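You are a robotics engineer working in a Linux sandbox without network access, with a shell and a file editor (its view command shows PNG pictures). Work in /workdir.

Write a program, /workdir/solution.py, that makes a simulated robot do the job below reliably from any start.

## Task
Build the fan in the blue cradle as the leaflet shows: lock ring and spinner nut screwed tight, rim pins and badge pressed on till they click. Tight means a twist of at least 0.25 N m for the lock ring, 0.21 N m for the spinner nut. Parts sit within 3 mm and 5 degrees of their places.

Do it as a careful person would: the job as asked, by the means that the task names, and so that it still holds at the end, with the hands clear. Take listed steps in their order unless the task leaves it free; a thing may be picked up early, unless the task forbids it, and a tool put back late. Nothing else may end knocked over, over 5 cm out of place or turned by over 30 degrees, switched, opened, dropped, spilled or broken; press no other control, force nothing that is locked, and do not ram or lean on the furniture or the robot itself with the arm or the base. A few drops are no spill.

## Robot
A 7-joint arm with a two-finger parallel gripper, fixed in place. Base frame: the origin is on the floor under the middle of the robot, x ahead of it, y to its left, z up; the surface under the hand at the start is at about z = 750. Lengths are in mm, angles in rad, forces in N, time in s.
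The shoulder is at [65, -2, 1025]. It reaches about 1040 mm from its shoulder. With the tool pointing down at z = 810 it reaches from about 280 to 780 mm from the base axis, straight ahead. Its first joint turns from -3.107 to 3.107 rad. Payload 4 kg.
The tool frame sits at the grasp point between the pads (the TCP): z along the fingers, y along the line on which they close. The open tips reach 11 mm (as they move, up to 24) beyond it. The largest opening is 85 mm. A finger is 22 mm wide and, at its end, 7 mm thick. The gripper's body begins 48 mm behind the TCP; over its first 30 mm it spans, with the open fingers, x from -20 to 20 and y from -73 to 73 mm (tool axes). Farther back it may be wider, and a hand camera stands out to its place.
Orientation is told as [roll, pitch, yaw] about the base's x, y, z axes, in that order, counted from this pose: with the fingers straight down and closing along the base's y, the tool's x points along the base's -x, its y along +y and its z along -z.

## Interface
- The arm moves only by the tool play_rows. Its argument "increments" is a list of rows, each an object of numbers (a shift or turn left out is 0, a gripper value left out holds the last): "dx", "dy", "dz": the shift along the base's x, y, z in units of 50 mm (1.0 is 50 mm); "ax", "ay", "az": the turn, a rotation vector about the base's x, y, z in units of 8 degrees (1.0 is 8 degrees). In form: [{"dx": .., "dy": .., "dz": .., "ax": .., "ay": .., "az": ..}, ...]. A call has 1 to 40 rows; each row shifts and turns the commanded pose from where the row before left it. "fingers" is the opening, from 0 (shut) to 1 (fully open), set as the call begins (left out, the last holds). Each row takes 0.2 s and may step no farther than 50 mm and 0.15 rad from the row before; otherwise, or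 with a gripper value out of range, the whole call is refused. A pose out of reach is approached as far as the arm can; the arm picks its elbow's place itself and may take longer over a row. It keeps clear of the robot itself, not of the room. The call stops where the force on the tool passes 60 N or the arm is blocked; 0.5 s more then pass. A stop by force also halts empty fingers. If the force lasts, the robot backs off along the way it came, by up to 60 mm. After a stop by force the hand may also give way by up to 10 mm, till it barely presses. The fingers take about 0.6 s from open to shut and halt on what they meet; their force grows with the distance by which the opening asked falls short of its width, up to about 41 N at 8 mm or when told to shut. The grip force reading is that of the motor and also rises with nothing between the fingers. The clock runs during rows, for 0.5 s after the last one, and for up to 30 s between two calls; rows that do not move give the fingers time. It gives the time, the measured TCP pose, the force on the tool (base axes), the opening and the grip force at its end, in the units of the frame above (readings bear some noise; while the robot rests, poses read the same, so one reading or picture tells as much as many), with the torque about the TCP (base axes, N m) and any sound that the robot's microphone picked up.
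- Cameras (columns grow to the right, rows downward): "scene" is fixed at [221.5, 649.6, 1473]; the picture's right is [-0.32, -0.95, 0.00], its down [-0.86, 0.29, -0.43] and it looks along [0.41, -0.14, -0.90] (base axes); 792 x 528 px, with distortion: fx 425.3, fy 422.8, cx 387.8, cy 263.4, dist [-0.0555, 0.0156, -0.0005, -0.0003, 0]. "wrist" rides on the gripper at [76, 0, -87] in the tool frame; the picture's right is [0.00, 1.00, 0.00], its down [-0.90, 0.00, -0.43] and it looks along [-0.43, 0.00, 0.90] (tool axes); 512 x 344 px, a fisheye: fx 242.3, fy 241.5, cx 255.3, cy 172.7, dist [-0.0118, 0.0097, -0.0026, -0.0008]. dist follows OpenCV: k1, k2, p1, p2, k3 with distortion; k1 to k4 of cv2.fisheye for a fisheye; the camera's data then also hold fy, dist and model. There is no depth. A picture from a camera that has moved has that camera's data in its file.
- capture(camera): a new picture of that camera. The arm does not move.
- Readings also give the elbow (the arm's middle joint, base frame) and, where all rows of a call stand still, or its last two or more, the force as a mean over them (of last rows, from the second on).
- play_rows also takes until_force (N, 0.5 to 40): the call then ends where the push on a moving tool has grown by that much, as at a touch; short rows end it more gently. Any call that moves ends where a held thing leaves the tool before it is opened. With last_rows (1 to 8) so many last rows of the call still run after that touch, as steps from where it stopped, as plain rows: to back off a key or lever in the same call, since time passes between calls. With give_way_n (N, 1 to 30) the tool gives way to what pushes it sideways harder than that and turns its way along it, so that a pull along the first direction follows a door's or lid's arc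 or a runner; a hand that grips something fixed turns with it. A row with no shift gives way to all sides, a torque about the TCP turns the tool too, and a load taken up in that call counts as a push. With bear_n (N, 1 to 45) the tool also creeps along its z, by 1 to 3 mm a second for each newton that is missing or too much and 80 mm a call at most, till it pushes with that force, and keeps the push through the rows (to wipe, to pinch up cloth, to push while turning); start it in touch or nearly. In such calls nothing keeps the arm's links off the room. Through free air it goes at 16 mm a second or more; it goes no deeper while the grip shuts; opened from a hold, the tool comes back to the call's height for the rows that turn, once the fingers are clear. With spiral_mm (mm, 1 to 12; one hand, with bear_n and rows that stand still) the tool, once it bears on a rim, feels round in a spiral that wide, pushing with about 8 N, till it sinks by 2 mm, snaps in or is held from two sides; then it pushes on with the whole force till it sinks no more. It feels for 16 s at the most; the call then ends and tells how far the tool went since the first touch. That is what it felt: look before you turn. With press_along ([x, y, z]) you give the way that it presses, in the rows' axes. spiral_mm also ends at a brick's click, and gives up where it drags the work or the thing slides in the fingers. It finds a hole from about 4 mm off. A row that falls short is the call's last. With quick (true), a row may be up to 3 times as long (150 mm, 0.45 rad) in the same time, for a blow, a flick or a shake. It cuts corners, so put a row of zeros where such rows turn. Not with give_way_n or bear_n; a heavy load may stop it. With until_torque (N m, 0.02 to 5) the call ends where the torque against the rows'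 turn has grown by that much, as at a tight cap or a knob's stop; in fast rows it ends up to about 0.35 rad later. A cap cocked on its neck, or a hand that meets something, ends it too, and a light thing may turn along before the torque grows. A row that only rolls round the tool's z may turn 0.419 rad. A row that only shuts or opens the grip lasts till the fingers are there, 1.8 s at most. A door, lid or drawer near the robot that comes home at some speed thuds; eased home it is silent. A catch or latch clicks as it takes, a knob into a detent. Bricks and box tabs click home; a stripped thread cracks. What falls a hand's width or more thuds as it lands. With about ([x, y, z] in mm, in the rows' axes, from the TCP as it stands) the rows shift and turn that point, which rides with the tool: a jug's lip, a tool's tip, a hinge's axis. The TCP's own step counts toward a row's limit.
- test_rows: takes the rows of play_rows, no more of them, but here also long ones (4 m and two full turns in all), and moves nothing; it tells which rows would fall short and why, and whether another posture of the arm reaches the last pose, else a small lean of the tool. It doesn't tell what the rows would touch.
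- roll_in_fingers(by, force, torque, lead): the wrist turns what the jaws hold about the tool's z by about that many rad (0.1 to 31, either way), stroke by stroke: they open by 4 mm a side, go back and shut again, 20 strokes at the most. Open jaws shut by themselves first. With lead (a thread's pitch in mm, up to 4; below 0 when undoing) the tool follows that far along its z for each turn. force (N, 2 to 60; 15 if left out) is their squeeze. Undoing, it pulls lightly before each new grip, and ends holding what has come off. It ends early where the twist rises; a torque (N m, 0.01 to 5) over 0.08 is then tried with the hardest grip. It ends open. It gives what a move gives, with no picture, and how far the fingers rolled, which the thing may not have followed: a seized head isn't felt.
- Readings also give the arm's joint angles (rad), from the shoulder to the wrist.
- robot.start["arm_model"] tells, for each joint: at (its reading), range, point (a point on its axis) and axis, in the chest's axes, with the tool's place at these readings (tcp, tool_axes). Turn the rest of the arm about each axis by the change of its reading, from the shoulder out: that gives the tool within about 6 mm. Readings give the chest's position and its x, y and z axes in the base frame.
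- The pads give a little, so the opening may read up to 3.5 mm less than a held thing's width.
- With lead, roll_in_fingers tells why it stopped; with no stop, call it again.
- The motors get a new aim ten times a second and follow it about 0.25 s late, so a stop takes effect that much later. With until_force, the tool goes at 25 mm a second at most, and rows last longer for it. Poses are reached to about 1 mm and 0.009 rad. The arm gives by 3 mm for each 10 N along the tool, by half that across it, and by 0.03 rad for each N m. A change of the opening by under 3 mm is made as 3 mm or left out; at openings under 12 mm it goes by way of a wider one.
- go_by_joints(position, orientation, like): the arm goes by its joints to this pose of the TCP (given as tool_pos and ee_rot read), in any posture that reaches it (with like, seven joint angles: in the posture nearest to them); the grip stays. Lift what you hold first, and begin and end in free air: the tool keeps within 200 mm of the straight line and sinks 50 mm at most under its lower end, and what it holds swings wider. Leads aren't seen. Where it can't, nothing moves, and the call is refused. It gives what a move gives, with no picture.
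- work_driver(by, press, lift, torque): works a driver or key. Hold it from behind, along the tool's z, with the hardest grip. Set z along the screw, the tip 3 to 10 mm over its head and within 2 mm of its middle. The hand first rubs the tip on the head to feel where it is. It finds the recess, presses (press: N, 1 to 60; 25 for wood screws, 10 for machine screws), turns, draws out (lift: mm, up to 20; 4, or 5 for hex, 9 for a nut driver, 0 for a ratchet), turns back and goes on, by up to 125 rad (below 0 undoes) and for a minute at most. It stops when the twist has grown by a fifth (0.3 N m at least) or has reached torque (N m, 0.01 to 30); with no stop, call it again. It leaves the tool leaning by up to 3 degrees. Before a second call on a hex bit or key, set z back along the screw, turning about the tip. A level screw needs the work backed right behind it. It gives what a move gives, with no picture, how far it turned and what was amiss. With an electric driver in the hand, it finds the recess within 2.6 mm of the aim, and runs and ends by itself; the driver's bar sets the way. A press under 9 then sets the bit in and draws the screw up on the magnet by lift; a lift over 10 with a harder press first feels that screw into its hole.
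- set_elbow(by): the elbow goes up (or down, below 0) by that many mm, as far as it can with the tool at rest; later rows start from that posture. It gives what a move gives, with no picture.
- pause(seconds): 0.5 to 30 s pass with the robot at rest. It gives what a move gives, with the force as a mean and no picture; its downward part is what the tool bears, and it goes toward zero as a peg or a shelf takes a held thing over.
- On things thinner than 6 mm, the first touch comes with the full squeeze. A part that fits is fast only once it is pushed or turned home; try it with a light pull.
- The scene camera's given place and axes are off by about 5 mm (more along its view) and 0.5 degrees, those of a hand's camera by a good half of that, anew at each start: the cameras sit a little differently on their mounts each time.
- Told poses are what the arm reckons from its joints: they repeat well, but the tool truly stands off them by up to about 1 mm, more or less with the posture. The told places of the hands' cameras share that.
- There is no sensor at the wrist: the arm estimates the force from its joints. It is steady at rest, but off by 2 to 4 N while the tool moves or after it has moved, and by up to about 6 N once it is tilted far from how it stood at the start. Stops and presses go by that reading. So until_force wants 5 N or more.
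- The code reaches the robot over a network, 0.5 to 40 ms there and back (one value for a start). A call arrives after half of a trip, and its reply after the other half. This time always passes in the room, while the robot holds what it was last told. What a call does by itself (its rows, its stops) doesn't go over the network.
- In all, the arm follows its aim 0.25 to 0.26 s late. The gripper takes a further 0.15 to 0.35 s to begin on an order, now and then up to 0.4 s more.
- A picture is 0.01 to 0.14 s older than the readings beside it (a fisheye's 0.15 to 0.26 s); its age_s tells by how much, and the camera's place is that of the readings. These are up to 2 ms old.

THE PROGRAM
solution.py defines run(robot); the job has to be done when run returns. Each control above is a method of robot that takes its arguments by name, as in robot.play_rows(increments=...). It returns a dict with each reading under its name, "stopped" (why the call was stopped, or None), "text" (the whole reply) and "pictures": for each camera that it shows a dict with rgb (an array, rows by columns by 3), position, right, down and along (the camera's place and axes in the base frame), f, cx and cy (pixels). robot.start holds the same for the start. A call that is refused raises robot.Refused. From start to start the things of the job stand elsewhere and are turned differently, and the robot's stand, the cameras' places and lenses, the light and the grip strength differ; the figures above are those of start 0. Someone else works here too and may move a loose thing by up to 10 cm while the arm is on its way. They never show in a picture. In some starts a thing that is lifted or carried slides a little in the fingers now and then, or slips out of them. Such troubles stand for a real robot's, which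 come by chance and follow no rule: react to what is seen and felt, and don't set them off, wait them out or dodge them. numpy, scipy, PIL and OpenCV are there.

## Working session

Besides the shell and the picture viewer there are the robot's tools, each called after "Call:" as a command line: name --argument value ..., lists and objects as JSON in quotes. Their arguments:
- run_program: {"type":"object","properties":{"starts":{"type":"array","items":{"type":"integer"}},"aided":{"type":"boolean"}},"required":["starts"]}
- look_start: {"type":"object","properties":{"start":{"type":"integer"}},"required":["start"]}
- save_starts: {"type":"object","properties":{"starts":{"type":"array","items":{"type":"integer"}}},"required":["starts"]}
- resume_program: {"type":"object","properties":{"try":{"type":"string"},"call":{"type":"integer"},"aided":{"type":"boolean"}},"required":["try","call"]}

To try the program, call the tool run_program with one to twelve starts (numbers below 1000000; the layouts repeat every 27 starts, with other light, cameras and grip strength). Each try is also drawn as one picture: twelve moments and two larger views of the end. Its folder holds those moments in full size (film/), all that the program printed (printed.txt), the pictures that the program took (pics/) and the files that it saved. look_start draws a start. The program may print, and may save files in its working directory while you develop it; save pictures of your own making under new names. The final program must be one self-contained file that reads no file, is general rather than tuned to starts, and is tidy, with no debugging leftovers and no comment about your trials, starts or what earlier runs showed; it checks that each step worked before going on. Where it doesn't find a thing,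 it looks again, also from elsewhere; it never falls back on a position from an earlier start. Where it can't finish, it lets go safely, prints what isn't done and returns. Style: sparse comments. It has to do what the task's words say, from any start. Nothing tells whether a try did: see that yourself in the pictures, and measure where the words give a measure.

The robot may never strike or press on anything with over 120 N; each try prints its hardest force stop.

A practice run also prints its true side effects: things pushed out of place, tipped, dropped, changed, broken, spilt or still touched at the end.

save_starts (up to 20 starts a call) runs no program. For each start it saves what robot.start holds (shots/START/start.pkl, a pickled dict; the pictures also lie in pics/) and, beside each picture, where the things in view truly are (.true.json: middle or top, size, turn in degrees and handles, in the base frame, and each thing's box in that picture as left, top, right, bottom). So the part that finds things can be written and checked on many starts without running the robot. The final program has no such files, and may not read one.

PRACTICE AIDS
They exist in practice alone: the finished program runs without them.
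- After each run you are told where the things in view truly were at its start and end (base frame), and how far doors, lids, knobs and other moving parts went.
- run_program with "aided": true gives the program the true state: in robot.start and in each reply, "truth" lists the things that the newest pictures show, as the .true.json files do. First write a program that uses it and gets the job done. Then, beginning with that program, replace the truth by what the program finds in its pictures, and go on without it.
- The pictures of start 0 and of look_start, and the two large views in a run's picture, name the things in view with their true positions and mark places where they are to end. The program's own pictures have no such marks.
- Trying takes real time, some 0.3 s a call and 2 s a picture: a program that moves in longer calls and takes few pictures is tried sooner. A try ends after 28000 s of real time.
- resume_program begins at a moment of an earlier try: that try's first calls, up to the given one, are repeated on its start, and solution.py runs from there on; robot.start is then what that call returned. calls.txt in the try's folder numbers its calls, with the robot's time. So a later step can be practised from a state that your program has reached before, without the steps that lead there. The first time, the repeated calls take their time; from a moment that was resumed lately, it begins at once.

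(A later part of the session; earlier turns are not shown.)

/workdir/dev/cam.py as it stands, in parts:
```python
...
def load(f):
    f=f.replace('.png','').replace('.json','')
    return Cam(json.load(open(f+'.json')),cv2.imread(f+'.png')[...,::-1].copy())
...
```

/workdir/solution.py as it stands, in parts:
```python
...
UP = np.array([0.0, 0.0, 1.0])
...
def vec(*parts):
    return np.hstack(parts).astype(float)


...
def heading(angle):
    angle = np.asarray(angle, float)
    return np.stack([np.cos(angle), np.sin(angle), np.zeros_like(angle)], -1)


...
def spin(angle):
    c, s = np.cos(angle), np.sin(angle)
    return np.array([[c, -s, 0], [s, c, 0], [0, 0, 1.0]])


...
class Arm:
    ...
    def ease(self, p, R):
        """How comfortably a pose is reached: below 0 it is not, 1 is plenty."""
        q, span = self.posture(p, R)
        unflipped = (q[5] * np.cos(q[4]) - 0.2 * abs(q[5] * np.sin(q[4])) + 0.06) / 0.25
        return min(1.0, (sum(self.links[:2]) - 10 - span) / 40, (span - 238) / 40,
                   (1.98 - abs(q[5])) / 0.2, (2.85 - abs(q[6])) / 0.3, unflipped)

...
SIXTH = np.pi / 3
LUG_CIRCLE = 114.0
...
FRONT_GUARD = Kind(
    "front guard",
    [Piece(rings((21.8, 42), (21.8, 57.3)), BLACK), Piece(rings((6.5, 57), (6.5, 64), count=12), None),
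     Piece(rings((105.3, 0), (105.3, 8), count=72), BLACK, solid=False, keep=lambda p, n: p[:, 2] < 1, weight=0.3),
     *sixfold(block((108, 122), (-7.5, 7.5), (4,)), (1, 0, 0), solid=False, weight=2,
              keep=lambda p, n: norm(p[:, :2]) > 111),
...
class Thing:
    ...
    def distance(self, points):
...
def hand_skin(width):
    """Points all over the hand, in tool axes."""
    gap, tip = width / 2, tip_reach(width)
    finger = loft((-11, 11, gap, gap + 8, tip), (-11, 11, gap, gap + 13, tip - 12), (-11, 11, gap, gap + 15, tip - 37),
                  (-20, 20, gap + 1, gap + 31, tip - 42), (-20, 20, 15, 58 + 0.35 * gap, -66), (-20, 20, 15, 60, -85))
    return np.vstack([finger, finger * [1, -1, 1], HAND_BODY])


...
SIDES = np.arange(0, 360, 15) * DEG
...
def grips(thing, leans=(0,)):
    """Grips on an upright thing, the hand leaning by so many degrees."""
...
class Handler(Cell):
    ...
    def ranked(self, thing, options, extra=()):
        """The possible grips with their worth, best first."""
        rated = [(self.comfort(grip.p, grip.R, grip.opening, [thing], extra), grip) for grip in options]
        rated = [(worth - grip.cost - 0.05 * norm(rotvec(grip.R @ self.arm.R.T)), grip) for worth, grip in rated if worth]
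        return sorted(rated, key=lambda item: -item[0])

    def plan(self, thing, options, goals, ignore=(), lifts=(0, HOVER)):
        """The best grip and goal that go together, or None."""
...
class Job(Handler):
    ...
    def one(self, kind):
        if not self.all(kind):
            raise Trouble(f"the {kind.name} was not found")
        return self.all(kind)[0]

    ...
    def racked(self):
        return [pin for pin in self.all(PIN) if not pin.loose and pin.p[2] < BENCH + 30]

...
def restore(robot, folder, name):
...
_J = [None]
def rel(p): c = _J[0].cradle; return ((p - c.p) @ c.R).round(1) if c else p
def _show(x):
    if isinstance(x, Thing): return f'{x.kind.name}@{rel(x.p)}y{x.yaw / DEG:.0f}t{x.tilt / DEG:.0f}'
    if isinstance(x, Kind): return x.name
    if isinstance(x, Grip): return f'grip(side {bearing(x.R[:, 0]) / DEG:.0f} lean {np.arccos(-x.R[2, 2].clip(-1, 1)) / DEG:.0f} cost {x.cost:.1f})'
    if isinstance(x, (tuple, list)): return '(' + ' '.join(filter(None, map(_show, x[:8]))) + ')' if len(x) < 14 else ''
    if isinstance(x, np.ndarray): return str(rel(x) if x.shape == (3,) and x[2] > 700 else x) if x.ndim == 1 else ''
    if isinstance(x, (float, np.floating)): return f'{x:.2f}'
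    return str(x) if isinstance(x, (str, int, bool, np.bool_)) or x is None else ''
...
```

```bash
cd /workdir && awk '/fit front guard/{n++} n>=1' runs/035_start14/log.txt | grep "#" | head -20 | cut -c1-110; cat > /tmp/t.py <<'E'
import sys,os,pickle; os.chdir('/tmp'); sys.path.insert(0,'/workdir')
import solution as S
from solution import *
class Rb:
    Refused=Exception
    start=pickle.load(open('/workdir/shots/14/start.pkl','rb'))
job=restore(Rb(),'035_start14','fit_pin1'); S._J[0]=job
g=job.one(FRONT_GUARD)
for pin in job.racked():
    r=job.ranked(pin,grips(pin)); print(rel(pin.p),len(r),[(round(w,2),S._show(x)) for w,x in r[:3]])
    for lug in range(2,6):
        hole=g.p+g.R@vec(LUG_CIRCLE*heading(lug*SIXTH)[:2],4)
        pl=job.plan(pin,grips(pin),[(hole,spin(g.yaw+lug*SIXTH+a)) for a in SIDES[::3]]); print('   ',lug,rel(hole),pl and S._show(pl[0]))
pin=job.racked()[0]
for x in grips(pin)[::6]:
    pts=hand_skin(22)@x.R.T+x.p
    print(S._show(x),round(job.arm.ease(x.p,x.R),2),round(job.arm.ease(x.p+40*UP,x.R),2),[(t.kind.name,round(t.distance(pts).min(),1)) for t in job.things if t is not pin and t.distance(pts).min()<3])
E
python /tmp/t.py
```

```text
  #464 play2  t1054.8 p[467.6, 107.2, 902.5] f[2.6, 1.2, -0.2] m[-0.11, 0.47, -0.01] w12.4 g42.5 
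  #465 play17  t1058.7 p[468.3, 108.5, 896.3] f[1.0, 1.8, 4.3] m[0.22, 0.13, 0.09] w12.4 g43.0 
  #466 play1  t1059.4 p[468.6, 108.8, 895.5] f[-0.3, 3.5, 6.2] m[0.4, -0.1, 0.06] w12.4 g42.8 
  #467 play1  t1060.1 p[468.7, 108.7, 895.1] f[-0.9, 4.6, 8.2] m[0.45, -0.07, 0.09] w12.4 g43.2 
  #468 play1  t1060.8 p[468.7, 108.0, 893.7] f[-0.1, 6.6, 10.2] m[0.38, -0.03, 0.04] w12.4 g42.9 
  #469 play1  t1061.5 p[468.7, 109.5, 892.7] f[-1.3, 6.0, 9.6] m[0.41, -0.21, 0.04] w12.4 g42.6 
  #470 play1  t1062.2 p[468.8, 110.1, 891.2] f[1.8, 6.5, 8.9] m[0.38, -0.05, 0.05] w12.4 g42.6 
  #471 play1  t1062.9 p[468.8, 111.2, 890.1] f[-0.8, 7.6, 9.6] m[0.26, -0.29, 0.05] w12.4 g42.5 
  #472 play1  t1063.6 p[469.3, 111.3, 888.6] f[0.8, 6.7, 12.5] m[0.27, -0.21, 0.13] w12.4 g42.7 
  #473 play1  t1064.3 p[469.4, 112.1, 888.0] f[0.8, 3.8, 14.8] m[0.23, -0.32, 0.06] w12.4 g42.7 
  #474 play1  t1065.0 p[469.3, 112.5, 887.4] f[0.3, 1.6, 18.8] m[0.19, -0.27, 0.05] w12.4 g42.9 
  #475 play1  t1065.7 p[469.3, 112.9, 887.1] f[-0.4, -1.4, 21.6] m[0.07, -0.22, 0.03] w12.4 g42.9 
  #476 play1  t1066.4 p[469.2, 113.3, 886.5] f[1.0, -3.6, 23.9] m[0.02, -0.19, 0.03] w12.4 g42.4 
  #477 play1  t1067.1 p[469.2, 113.5, 886.3] f[0.5, -3.9, 25.6] m[0.03, -0.17, 0.02] w12.4 g43.2 
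  #478 play1  t1067.8 p[469.2, 113.7, 886.1] f[0.3, -5.3, 25.4] m[-0.02, -0.22, 0.02] w12.4 g43.8 
  #479 play1  t1068.5 p[469.1, 115.8, 881.5] f[2.7, -3.9, 18.9] m[-0.23, -0.04, -0.05] w12.4 g42.6 heard: snap
  #480 play5  t1070.0 p[467.7, 107.8, 888.5] f[0.7, 0.7, 0.0] m[0.11, 0.17, -0.15] w12.4 g42.6 
  #481 play1 {'fingers': 0.16} t1071.2 p[466.5, 108.1, 887.8] f[0.57, 0.36, -0.43] m[0.11, 0.13, -0.11] w14.5 
  #482 play1 {'fingers': 0.26} t1072.3 p[466.9, 107.3, 888.1] f[0.25, 0.08, -0.42] m[0.13, 0.17, -0.12] w22.3 
  #483 play3  t1073.4 p[467.8, 107.3, 927.7] f[1.1, 1.9, -0.5] m[-0.17, 0.07, -0.1] w22.3 g0.0 
[-169.8  -18.    16.2] 0 []
    2 [-97.2 -59.5 114.3] None
    3 [   2.5 -114.7  114.2] None
    4 [100.2 -55.8 113.8] None
    5 [ 98.   58.2 113.4] None
[-169.6  -50.3   15.9] 1 [(np.float64(1.09), 'grip(side -135 lean 0 cost 0.0)')]
    2 [-97.2 -59.5 114.3] grip(side -135 lean 0 cost 0.0)
    3 [   2.5 -114.7  114.2] grip(side -135 lean 0 cost 0.0)
    4 [100.2 -55.8 113.8] None
    5 [ 98.   58.2 113.4] None
[-170.1   16.8   16. ] 1 [(np.float64(0.5), 'grip(side 135 lean 0 cost 0.0)')]
    2 [-97.2 -59.5 114.3] grip(side 135 lean 0 cost 0.0)
    3 [   2.5 -114.7  114.2] grip(side 135 lean 0 cost 0.0)
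    4 [100.2 -55.8 113.8] None
    5 [ 98.   58.2 113.4] None
[-170.    84.7   16. ] 18 [(np.float64(1.31), 'grip(side 45 lean 0 cost 0.0)'), (np.float64(1.3), 'grip(side -90 lean 0 cost 0.0)'), (np.float64(1.27), 'grip(side 90 lean 0 cost 0.0)')]
    2 [-97.2 -59.5 114.3] grip(side 45 lean 0 cost 0.0)
    3 [   2.5 -114.7  114.2] grip(side 45 lean 0 cost 0.0)
    4 [100.2 -55.8 113.8] None
    5 [ 98.   58.2 113.4] None
grip(side -0 lean 0 cost 0.0) 0.48 0.85 [('rack', np.float64(2.3)), ('impeller', np.float64(-2.2)), ('front guard', np.float64(-9.1))]
grip(side 45 lean 0 cost 0.0) 0.44 0.81 [('rack', np.float64(2.3)), ('rear guard', np.float64(-4.4)), ('front guard', np.float64(-8.9)), ('rim pin', np.float64(-2.1)), ('rim pin', np.float64(2.5))]
grip(side 90 lean 0 cost 0.0) 0.35 0.72 [('rack', np.float64(2.3)), ('rear guard', np.float64(-4.4)), ('front guard', np.float64(2.0))]
grip(side 135 lean 0 cost 0.0) 0.27 0.65 [('rack', np.float64(2.3)), ('rear guard', np.float64(-4.2)), ('front guard', np.float64(2.0)), ('rim pin', np.float64(2.8))]
grip(side 180 lean 0 cost 0.0) -0.59 -0.59 [('rack', np.float64(2.3))]
grip(side -135 lean 0 cost 0.0) 0.29 0.67 [('rack', np.float64(2.3)), ('rim pin', np.float64(0.4))]
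grip(side -90 lean 0 cost 0.0) 0.38 0.75 [('rack', np.float64(2.3)), ('rear guard', np.float64(-4.4)), ('front guard', np.float64(2.1))]
grip(side -45 lean 0 cost 0.0) 0.46 0.82 [('rack', np.float64(2.3)), ('rear guard', np.float64(-4.3)), ('front guard', np.float64(2.0)), ('rim pin', np.float64(0.6))]
```

```bash
cd /workdir && wc -l src/*.py dev/*.py && cat src/g_job.py
```

```text
    67 src/a_geom.py
   144 src/b_arm.py
   275 src/c_view.py
   216 src/d_parts.py
   218 src/e_cell.py
   196 src/f_hands.py
   273 src/g_job.py
    34 dev/base.py
    58 dev/cam.py
    76 dev/dbg.py
    40 dev/lay.py
  1389 dev/lib.py
    39 dev/marks.py
    11 dev/meas.py
    17 dev/mont.py
    24 dev/off.py
    34 dev/shape.py
    40 dev/spy2.py
     5 dev/t1.py
    24 dev/t10.py
    20 dev/t11.py
    15 dev/t12.py
    15 dev/t13.py
    21 dev/t14.py
    37 dev/t15.py
    27 dev/t2.py
    37 dev/t3.py
    19 dev/t4.py
    14 dev/t5.py
    31 dev/t6.py
    17 dev/t7.py
    32 dev/t8.py
    14 dev/t9.py
    31 dev/x1.py
    24 dev/x10.py
    27 dev/x11.py
    23 dev/x12.py
    16 dev/x2.py
    28 dev/x3.py
    15 dev/x3b.py
    28 dev/x4.py
    19 dev/x5.py
   105 dev/x6.py
    15 dev/x7.py
    24 dev/x8.py
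    16 dev/x9.py
   101 dev/x_base.py
    49 dev/x_collect.py
  4000 total


# ---------------------------------------------------------------- the job

SHAFT_TOP = 126.0
LEVELS = {REAR_GUARD: 60.0, RING: 64.0, COLLAR: 80.0, IMPELLER: 90.0, NUT: 112.0, FRONT_GUARD: 100.0, BADGE: 158.2}
ENTRIES = {REAR_GUARD: 79.0, RING: 79.0, FRONT_GUARD: 104.0, BADGE: 164.0}
THREAD_LENGTH, THREAD_PITCH = 7.0, 1.25
RIM_SWAY = 6.2
TORQUES = {RING: 0.5, NUT: 0.42}
PROBES = [np.zeros(3), *(r * heading(a * DEG) for r, step in ((1.2, 90), (2.2, 45)) for a in range(0, 360, step))]


class Job(Handler):
    """The steps of the leaflet."""

    def __init__(self, robot):
        super().__init__(robot)
        self.foot = None

    def one(self, kind):
        if not self.all(kind):
            raise Trouble(f"the {kind.name} was not found")
        return self.all(kind)[0]

    def lower(self, p, R, entry, slop=2.5, force=6.0):
        """Feels the held thing down to a pose, from where it begins to engage; tells whether it got there."""
        arm = self.arm
        for probe in PROBES:
            arm.move(*tool_for(self.hold, p + probe + (entry + 2.5) * UP, R))
            arm.feel(-(entry + 2.5 + slop) * UP, force, 1.2)
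            if not self.holding():
                raise Trouble(f"the {self.held.kind.name} left the fingers")
            high = self.held_pose()[0][2] - p[2]
            if high < slop:
                return True
            arm.shift(max(entry + 3 - high, 1) * UP, step=8, free=False)
        return False

    def press(self, tip, p, limit):
        """Pushes the tool's point `tip` down to p till something clicks; tells whether it did.

        A push on the rim tips the fan in its cradle, so the hand follows to keep the push straight.
        """
        arm, idle, R = self.arm, self.arm.force, self.arm.aim_R
        aim, sway = arm.aim_p + R @ tip, 0.0
        outward = vec((p - self.foot)[:2], 0) / LUG_CIRCLE
        across = np.cross(UP, outward)
        arm.sounds = ""
        for step in range(60):
            off, force = arm.p + arm.R @ tip - p, arm.force - idle
            if arm.clicked() or force[2] > limit or off[2] < -14 or force[2] > 12 and off[2] > 3:
                break
            sway = max(sway, ramp(off[2], 5, -1), ramp(force[2], 4, 9))
            wiggle = 1.5 * np.sin(step * np.pi / 2) * (force[2] > 19)
            aim = aim + outward * 0.8 * (RIM_SWAY * sway + wiggle - off @ outward) + across * 0.3 * (force @ across)
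            aim = aim - UP * (1.0 if force[2] > 19 else 1.8)
            tilt = turn(np.cross(UP, outward * RIM_SWAY * sway + across * (off @ across)) / 95)
            if not arm.move(aim - tilt @ R @ tip, tilt @ R, free=False):
                break
        return arm.clicked()

    def press_home(self, top, R):
        """Presses a part that stands in its place with the shut fingertips; `top` is where its top is to end."""
        arm, tip = self.arm, tip_reach(0) * UP
        arm.grip(0)
        self.travel(top + 20 * UP - R @ tip, R)
        arm.move(top + 7 * UP - R @ tip, step=7)
        clicked = self.press(tip, top, 50)
        arm.move(top + 3 * UP - R @ tip, R, step=5, free=False)
        arm.shift(25 * UP, step=14)
        return clicked

    def inspect(self, thing, pieces=None, slack=(2, 2, 3, 0.02, 0.02, 0.06)):
        """Measures a part of the fan from two sides; gives the quality of the fit."""
        arm, kind, views = self.arm, thing.kind, []
        arm.grip(85)
        outward = bearing(self.foot - arm.shoulder)
        sides = sorted((outward - 0.8, outward + 0.8), key=lambda side: -heading(side) @ arm.R[:, 0])
        height, lean = (235, 18 * DEG) if kind.radius > 100 else (max(thing.p[2] - BENCH, 120) + 50, 0)
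        for side in sides:
            self.travel(vec(self.foot[:2], BENCH + height) - 60 * np.sin(lean) * heading(side), attitude(side, lean))
            views.append(self.look())
        slack = vec(slack[:5], slack[5] * (len(kind.turns) > 1))
        thing.p, thing.R, quality = fit(views, pieces or kind.pieces, thing.p, thing.R, slack)
        return quality

    def confirm(self, thing):
        """Checks that a part sits in its place."""
        thing.loose = False
        quality = self.inspect(thing)
        off = thing.p - self.foot - LEVELS.get(thing.kind, 0) * UP
        if quality < 0.25 or norm(off[:2]) > 4 or abs(off[2]) > 2.5 or thing.tilt > 4 * DEG:
            raise Trouble(f"the {thing.kind.name} does not sit in its place")
        if thing.kind is not REAR_GUARD:
            self.foot = vec((self.foot + 0.6 * off)[:2], self.foot[2])

    def racked(self):
        return [pin for pin in self.all(PIN) if not pin.loose and pin.p[2] < BENCH + 30]

    def stand_in_rack(self, hole, R, gap):
        """Lets the held pin into a hole of the rack, its head `gap` above it."""
        pin, rack = self.held, self.rack
        self.travel(*tool_for(self.hold, hole + 28 * UP, R))
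        seen, _, quality = fit([self.look()], RACK.pieces, rack.p, rack.R, (1, 1, 1, 0, 0, 0), (3, 2, 2))
        if not self.lower(hole + gap * UP + (seen - rack.p) * (quality > 0.5), R, 11 - gap, 2.5, 5):
            raise Trouble("the pin did not go into the rack")
        self.release()
        pin.p, pin.R, pin.loose = hole, rack.R, False
        if not self.locate(pin):
            self.seek(pin)
            raise Trouble("the pin did not stay in the rack")

    def rack_pin(self, pin):
        """Stands a lying pin in the rack, where it can be taken from above."""
        holes = [hole for hole in (self.rack.p + self.rack.R @ h for h in RACK_HOLES)
                 if all(norm(other.p - hole) > 5 for other in self.racked())]
        p, R = self.fetch(pin, standing_grip, [(hole + 3.5 * UP, spin(a)) for hole in holes for a in SIDES], ignore=[self.rack])
        if not self.check_hold((0.4, 0.2, 0.4, 0.01, 0.02, 0.02)):
            raise Trouble("the pin sits badly in the fingers")
        self.stand_in_rack(p - 3.5 * UP, R, 3.5)

    def rack_pins(self):
        """Racks all the pins that can be reached for now."""
        for _ in range(3):
            for pin in sorted((pin for pin in self.all(PIN) if pin.loose), key=lambda pin: norm(pin.p - self.arm.p)):
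                try:
                    self.rack_pin(pin)
                except Trouble:
                    self.recover()

    def clear_way(self):
        """Moves parts aside that could not be taken once the guard overhangs them."""
        fan = [Thing(FAN, self.cradle.p, self.cradle.R)]
        for thing in self.things:
            if thing.loose and thing.kind.radius < 100 and norm(thing.p - self.cradle.p) < 260:
                good_grips = standing_grip if thing.kind is PIN else grips
                if all(self.comfort(g.p, g.R, g.opening, [thing], fan) < 1.5 for g in good_grips(thing)):
                    self.move(thing, good_grips, fan)

    def fit_motor(self):
        motor, self.foot = self.one(MOTOR), self.cradle.p + 10 * UP
        p, R = self.fetch(motor, grips, [(self.foot, self.cradle.R @ spin(a * DEG)) for a in (90, -90)])
        self.travel(*tool_for(self.hold, p + 44 * UP, R))
        self.peek()
        if not self.lower(p, R, 27, force=8):
            raise Trouble("the motor did not go into the cradle")
        self.release(75)
        self.confirm(motor)

    def put_on(self, kind, turns, rest=0.0):
        """Lowers a part over the shaft, to `rest` above its final place."""
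        thing, arm = self.one(kind), self.arm
        place = self.foot + (LEVELS[kind] + rest) * UP
        clear = max(SHAFT_TOP, ENTRIES.get(kind, 0), 135 * (kind is FRONT_GUARD)) + 16 - LEVELS[kind] - rest
        p, R = self.fetch(thing, grips, [(place, spin(a)) for a in turns], ignore=[t for t in self.things if not t.loose],
                          lifts=(0, clear))
        if kind.radius > 100 and not self.check_hold((2, 1, 2, 0.05, 0.05, 0.03) if kind is REAR_GUARD else (1, 1, 1, 0.03, 0.03, 0.05)):
            raise Trouble(f"the {kind.name} sits badly in the fingers")
        self.travel(*tool_for(self.hold, p + clear * UP, R))
        self.peek()
        entry = ENTRIES.get(kind, SHAFT_TOP) - LEVELS[kind] - rest
        arm.move(*tool_for(self.hold, p + (entry + 4) * UP, R), step=8, until_force=8)
        if not self.lower(p, R, entry):
            raise Trouble(f"the {kind.name} did not go on")
        return thing

    def slide_on(self, kind, turns=SIDES[::2]):
        thing = self.put_on(kind, turns)
        self.release(70 if kind is not FRONT_GUARD else 40)
        self.confirm(thing)

    def screw_on(self, kind):
        arm = self.arm
        thing = self.put_on(kind, SIDES[::2], THREAD_LENGTH)
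        for _ in range(6):
            reply = arm.note(self.robot.roll_in_fingers(by=31.0, force=20, torque=TORQUES[kind], lead=THREAD_PITCH))
            arm.resync()
            if reply["stopped"]:
                break
        self.held, thing.loose, arm.opening = None, False, arm.width
        arm.shift((70 if kind is RING else 40) * UP, step=14)
        thing.p, thing.R = self.foot + LEVELS[kind] * UP, np.eye(3)
        if "torque asked for" not in str(reply["stopped"]):
            raise Trouble(f"the {kind.name} did not get tight")
        self.confirm(thing)

    def fit_rear_guard(self):
        self.slide_on(REAR_GUARD, self.one(MOTOR).yaw + np.arange(6) * SIXTH)

    def fit_front_guard(self):
        rear = self.one(REAR_GUARD)
        self.inspect(rear, REAR_GUARD.pieces[2:], (1, 1, 1, 0.01, 0.01, 0.06))
        self.slide_on(FRONT_GUARD, rear.yaw + np.arange(6) * SIXTH)

    def fit_pin(self, lug):
        arm, guard = self.arm, self.one(FRONT_GUARD)
        if not self.racked():
            self.rack_pins()
        if not self.racked():
            raise Trouble("no pin is at hand")
        pin, hole = self.racked()[0], guard.p + guard.R @ vec(LUG_CIRCLE * heading(lug * SIXTH)[:2], 4)
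        p, R = self.fetch(pin, grips, [(hole, spin(guard.yaw + lug * SIXTH + a)) for a in SIDES[::3]])
        self.travel(*tool_for(self.hold, p + 28 * UP, R))
        self.peek()
        seen, _, quality = fit([self.look()], FRONT_GUARD.pieces[3 + lug::6], guard.p, guard.R, (2, 2, 0.4, 0, 0, 0), (6, 4, 3, 2, 2))
        hole = p + (seen - guard.p) * (quality > 0.4) + self.bias(lug)
        arm.move(*tool_for(self.hold, hole + 13 * UP, R), step=8)
        arm.play([tool_for(self.hold, hole + max(4.5, 11 - i) * UP + 0.9 * heading(i * SIXTH) * (3 < i < 16), R) for i in range(17)], free=False)
        clicked = self.press(self.hold[0], hole, 28)
        if not clicked and self.held_pose()[0][2] > hole[2] + 1:
            arm.move(*tool_for(self.hold, hole + 14 * UP, R), step=5, free=False)
            raise Trouble("a pin missed its hole")
        arm.move(*tool_for(self.hold, hole + (3 - 4.5 * clicked) * UP, R), step=5, free=False)
        self.release()
        if not arm.clicked() and not self.press_home(hole + 11 * UP, arm.aim_R):
            raise Trouble("a pin did not click")

    def fit_badge(self):
        badge = self.one(BADGE)
        if badge.loose:
            self.put_on(BADGE, SIDES[::2], 1.0)
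            self.release()
            self.confirm(badge)
        if not self.press_home(self.foot + (LEVELS[BADGE] + 11) * UP, attitude(bearing(self.arm.R[:, 0]))):
            raise Trouble("the badge did not click")

    def recover(self):
        """Frees the hand, puts back what it holds and looks for what it has lost."""
        arm, thing = self.arm, self.held
        arm.resync()
        if thing and not self.holding():
            self.release(0)
        for _ in range(8):
            if self.clearance(arm.p, arm.R) < 10:
                arm.feel(20 * UP, 12, 4)
        if self.held and thing.loose:
            self.put_down(thing.p, thing.R)
        elif self.held:
            self.stand_in_rack(thing.p, thing.R, 0)
        elif thing:
            thing.loose = True
            self.seek(thing)

    def attempt(self, step, *details):
        for tries_left in (3, 2, 1, 0):
            try:
                return step(*details)
            except Trouble:
                self.recover()
                if not tries_left:
                    raise

    def build(self):
        steps = [("finding the parts", self.survey), ("racking the pins", self.rack_pins), ("motor", self.fit_motor),
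                 ("racking the last pins", self.rack_pins), ("clearing the cradle's surroundings", self.clear_way),
                 ("rear guard", self.fit_rear_guard), ("lock ring", self.screw_on, RING),
                 ("shaft collar", self.slide_on, COLLAR), ("impeller", self.slide_on, IMPELLER),
                 ("spinner nut", self.screw_on, NUT), ("front guard", self.fit_front_guard),
                 *((f"rim pin {lug + 1}", self.fit_pin, lug) for lug in range(6)), ("badge", self.fit_badge)]
        try:
            while steps:
                self.attempt(*steps[0][1:])
                steps.pop(0)
            print("The fan is built.")
        except Trouble as trouble:
            print(f"Stopped: {trouble}. Not done: {', '.join(step[0] for step in steps)}.")
        self.arm.resync()
        self.arm.feel(HOVER * UP, 10, 10)


def run(robot):
    Job(robot).build()
```

```bash
cd /workdir && cat src/f_hands.py
```

```text
# ---------------------------------------------------------------- taking and putting down

SIDES = np.arange(0, 360, 15) * DEG
STANDING_LEAN = 60 * DEG


class Grip:
    """A way to take a thing; `hold` is the thing's pose in the tool's axes once the fingers have shut."""

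    def __init__(self, thing, spot, side, lean=0.0, cost=0.0, extra_width=0.0):
        self.width, self.opening = thing.kind.width + extra_width, thing.kind.opening + extra_width
        self.p, self.R = pinch(spot, side, lean, self.width)
        self.hold = (thing.p - self.p) @ self.R, self.R.T @ thing.R
        self.cost = cost


def grips(thing, leans=(0,)):
    """Grips on an upright thing, the hand leaning by so many degrees."""
    kind, spot = thing.kind, thing.p + UP * thing.kind.level
    if kind is REAR_GUARD:
        return [Grip(thing, spot + 102.7 * heading(a), a + s * np.pi / 2)
                for a in thing.yaw + (np.arange(6) + 0.5) * SIXTH for s in (1, -1)]
    if kind is IMPELLER:
        between = [(136 + 0.3 * lean, max(0, 7 - lean / 3.4), lean) for lean in leans if lean < 30] + [(316, -7, 0)]
        return [Grip(thing, spot + off * heading(side), side, lean * DEG, lean / 20) for a, off, lean in between
                for side in thing.yaw + (a + np.array([0, 120, 240])) * DEG]
    if kind is PIN:
        return [Grip(thing, spot + off * heading(side), side, lean * DEG, abs(lean) / 20)
                for side in thing.yaw + SIDES[::3] for lean in (0, 12, -12) for off in (5, -5) if not thing.loose]
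    return [Grip(thing, spot, side, lean * DEG, lean / 20) for side in SIDES for lean in leans]


def standing_grip(pin):
    """The grip from behind with which a lying pin can be stood on its stem."""
    if abs(pin.tilt - np.pi / 2) > 8 * DEG:
        return []
    return [Grip(pin, vec((pin.p + 8.2 * pin.R[:, 2])[:2], BENCH + 1.5), pin.yaw, STANDING_LEAN)]


def rough_grips(thing):
    """Grips that are good enough to take a thing elsewhere."""
    if thing.kind is not PIN:
        return grips(thing, (0, 12, 24, 36, 48))
    found, on_head = [], thing.tilt > 150 * DEG
    for side in thing.yaw + SIDES:
        skew = wrap(side - thing.yaw, np.pi)
        lengthwise = abs(skew) > 70 * DEG and not on_head
        skew = wrap(skew, np.pi / 2) if lengthwise else skew
        squared = Thing(PIN, *resting(PIN, thing.middle, side + np.pi if on_head else thing.yaw + skew, thing.tilt))
        middle = thing.p if lengthwise else thing.middle
        for off, lean in ((0, 0), (4, 0), (-4, 0), (8, 0), (-8, 0), (0, 15), (0, 30), (0, 45), (0, -15)):
            if not lean if on_head else abs(skew) < 46 * DEG:
                spot = vec((middle + off * heading(side))[:2], BENCH + (3.5 if on_head else 1.5))
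                cost = abs(off) / 30 + abs(lean) / 40 + abs(skew) * (not on_head) + lengthwise
                found.append(Grip(squared, spot, side, lean * DEG, cost, 9 * lengthwise))
    return found


class Handler(Cell):
    """Picks things up and puts them down."""

    def comfort(self, p, R, opening, ignore, extra=(), lifts=(0, HOVER / 2, HOVER)):
        """From 0 (impossible) to 2: how easily the hand gets down to a pose and away again."""
        ease = min(self.arm.ease(p + h * UP, R) for h in (lifts[0], lifts[-1]))
        if ease <= 0:
            return 0.0
        points = hand_skin(opening) @ R.T + p
        gap = 12.0 if points[:, 2].min() > BENCH - 3 else 0.0
        for h in lifts:
            gap = self.room(points + h * UP, ignore, gap, extra)
            if gap < 0.8:
                return 0.0
        return min(1.0, 2 * ease) * (1 + np.sqrt(gap / 12) - 0.03 * abs(self.arm.polar(p, R)[5]))

    def ranked(self, thing, options, extra=()):
        """The possible grips with their worth, best first."""
        rated = [(self.comfort(grip.p, grip.R, grip.opening, [thing], extra), grip) for grip in options]
        rated = [(worth - grip.cost - 0.05 * norm(rotvec(grip.R @ self.arm.R.T)), grip) for worth, grip in rated if worth]
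        return sorted(rated, key=lambda item: -item[0])

    def plan(self, thing, options, goals, ignore=(), lifts=(0, HOVER)):
        """The best grip and goal that go together, or None."""
        best, chosen = -np.inf, None
        for worth, grip in self.ranked(thing, options):
            if worth + 1.65 < best:
                break
            for goal in goals:
                there = self.comfort(*tool_for(grip.hold, *goal), grip.opening, [thing, *ignore], lifts=lifts)
                if there and worth + there > best:
                    best, chosen = worth + there, (grip, goal)
        return chosen

    def plan_move(self, thing, good_grips, extra=()):
        """A grip and a free place where the thing can then be taken with one of good_grips, or None."""
        kind, options = thing.kind, self.ranked(thing, rough_grips(thing))[:8]
        tilt = min(thing.tilt, np.pi - STANDING_LEAN + 5 * DEG)
        reach = norm((self.spots - self.arm.shoulder)[:, :2])
        spots = self.spots[(reach > 300) & (reach < 660)]
        others = [other for other in (*self.things, *extra) if other is not thing]
        gaps = np.min([other.distance(spots + h * UP) for other in others for h in (5, 35)], 0) - kind.radius
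        costs = norm(spots - thing.p) / 300 - np.minimum(gaps, 45) / 25
        for enough in (1.75, 1.3, 0.5) if options else ():
            for spot in [spots[i] for i in np.argsort(costs) if gaps[i] > 18][:70]:
                for yaw in thing.yaw + np.array(sorted(wrap(SIDES[::2]), key=abs)):
                    there = Thing(kind, *resting(kind, spot, yaw, np.pi / 2 * (kind is PIN)))
                    if not any(self.comfort(g.p, g.R, g.opening, [thing], extra) > enough for g in good_grips(there)):
                        if len(kind.turns) == 1 and kind is not PIN:
                            break
                        continue
                    goal = resting(kind, spot, yaw, tilt)
                    for _, grip in options:
                        if self.comfort(*tool_for(grip.hold, *goal), grip.opening, [thing]) > enough - 0.2:
                            return grip, goal
        return None

    def holding(self):
        return self.held is not None and abs(self.arm.width - self.grasp.width + 0.5) < 3.5

    def take(self, thing, planner):
        """Looks at a thing and lifts it with the grip that the planner gives; gives the planner's goal."""
        arm, measured = self.arm, False
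        for _ in range(6):
            plan = planner()
            if plan is None:
                return None
            grip, goal = plan
            arm.grip(grip.opening)
            if measured and norm(grip.p + HOVER * UP - arm.p) < 12 and norm(rotvec(grip.R @ arm.R.T)) < 0.3:
                break
            self.travel(grip.p + HOVER * UP, grip.R)
            measured = self.locate(thing)
            if not measured:
                self.seek(thing)
        else:
            raise Trouble(f"the {thing.kind.name} could not be measured")
        arm.move(grip.p + 22 * UP, grip.R)
        if arm.feel(grip.p - arm.aim_p, 7, 3):
            if arm.p[2] > grip.p[2] + 2:
                raise Trouble(f"something is in the way at the {thing.kind.name}")
            arm.move(grip.p, grip.R)
        arm.grip(0)
        self.held, self.grasp = thing, grip
        self.hold = grip.hold[0] + (grip.p - arm.p) @ grip.R * [1, 0, 1], grip.hold[1]
        if self.holding():
            arm.shift(HOVER * UP, step=14)
        if not self.holding():
            raise Trouble(f"the {thing.kind.name} was not gripped")
        return goal

    def release(self, up=HOVER):
        arm, thing = self.arm, self.held
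        thing.p, thing.R = self.held_pose()
        # Easing the squeeze first keeps light parts from springing away.
        arm.grip(max(arm.width, self.grasp.width) + 1)
        arm.grip(self.grasp.opening)
        self.held = None
        arm.shift(up * UP, step=14)

    def put_down(self, p, R):
        thing = self.held
        self.travel(*tool_for(self.hold, p + 20 * UP, R))
        self.arm.feel(-26 * UP, 5, 1.5)
        self.release()
        thing.p, thing.R = resting(thing.kind, thing.middle, thing.yaw, np.pi / 2 * (thing.kind is PIN))
        thing.loose = True

    def move(self, thing, good_grips, extra=()):
        goal = self.take(thing, lambda: self.plan_move(thing, good_grips, extra))
        if goal:
            self.put_down(*goal)
        return goal is not None

    def fetch(self, thing, good_grips, goals, **options):
        """Takes a thing so that it can go to one of the goals, moving it first if need be."""
        for _ in range(4):
            goal = self.take(thing, lambda: self.plan(thing, good_grips(thing), goals, **options))
            if goal:
                return goal
            if not thing.loose or not good_grips(Thing(thing.kind, *resting(thing.kind, thing.p, 0, np.pi / 2))):
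                break
            if not self.move(thing, good_grips):
                break
        raise Trouble(f"the {thing.kind.name} cannot be reached")

    def check_hold(self, slack):
        """Measures how the held thing sits in the fingers; tells whether it was seen there."""
        arm, kind, (p, R) = self.arm, self.held.kind, self.held_pose()
        view, pivot = self.look(), arm.p + (tip_reach(kind.width) - 5) * arm.R[:, 2]
        droops = [turn(a * DEG * unit(np.cross(UP, p - pivot))) for a in ((0, 2, 4, 6) if kind is REAR_GUARD else (0,))]
        p, R, quality = max((fit([view], kind.pieces, pivot + droop @ (p - pivot), droop @ R, slack, (8, 6, 4, 3, 2, 2),
                                 arm.R, pivot) for droop in droops), key=lambda found: found[2])
        if quality > 0.45:
            self.hold = (p - arm.p) @ arm.R, arm.R.T @ R
        return quality > 0.45
```

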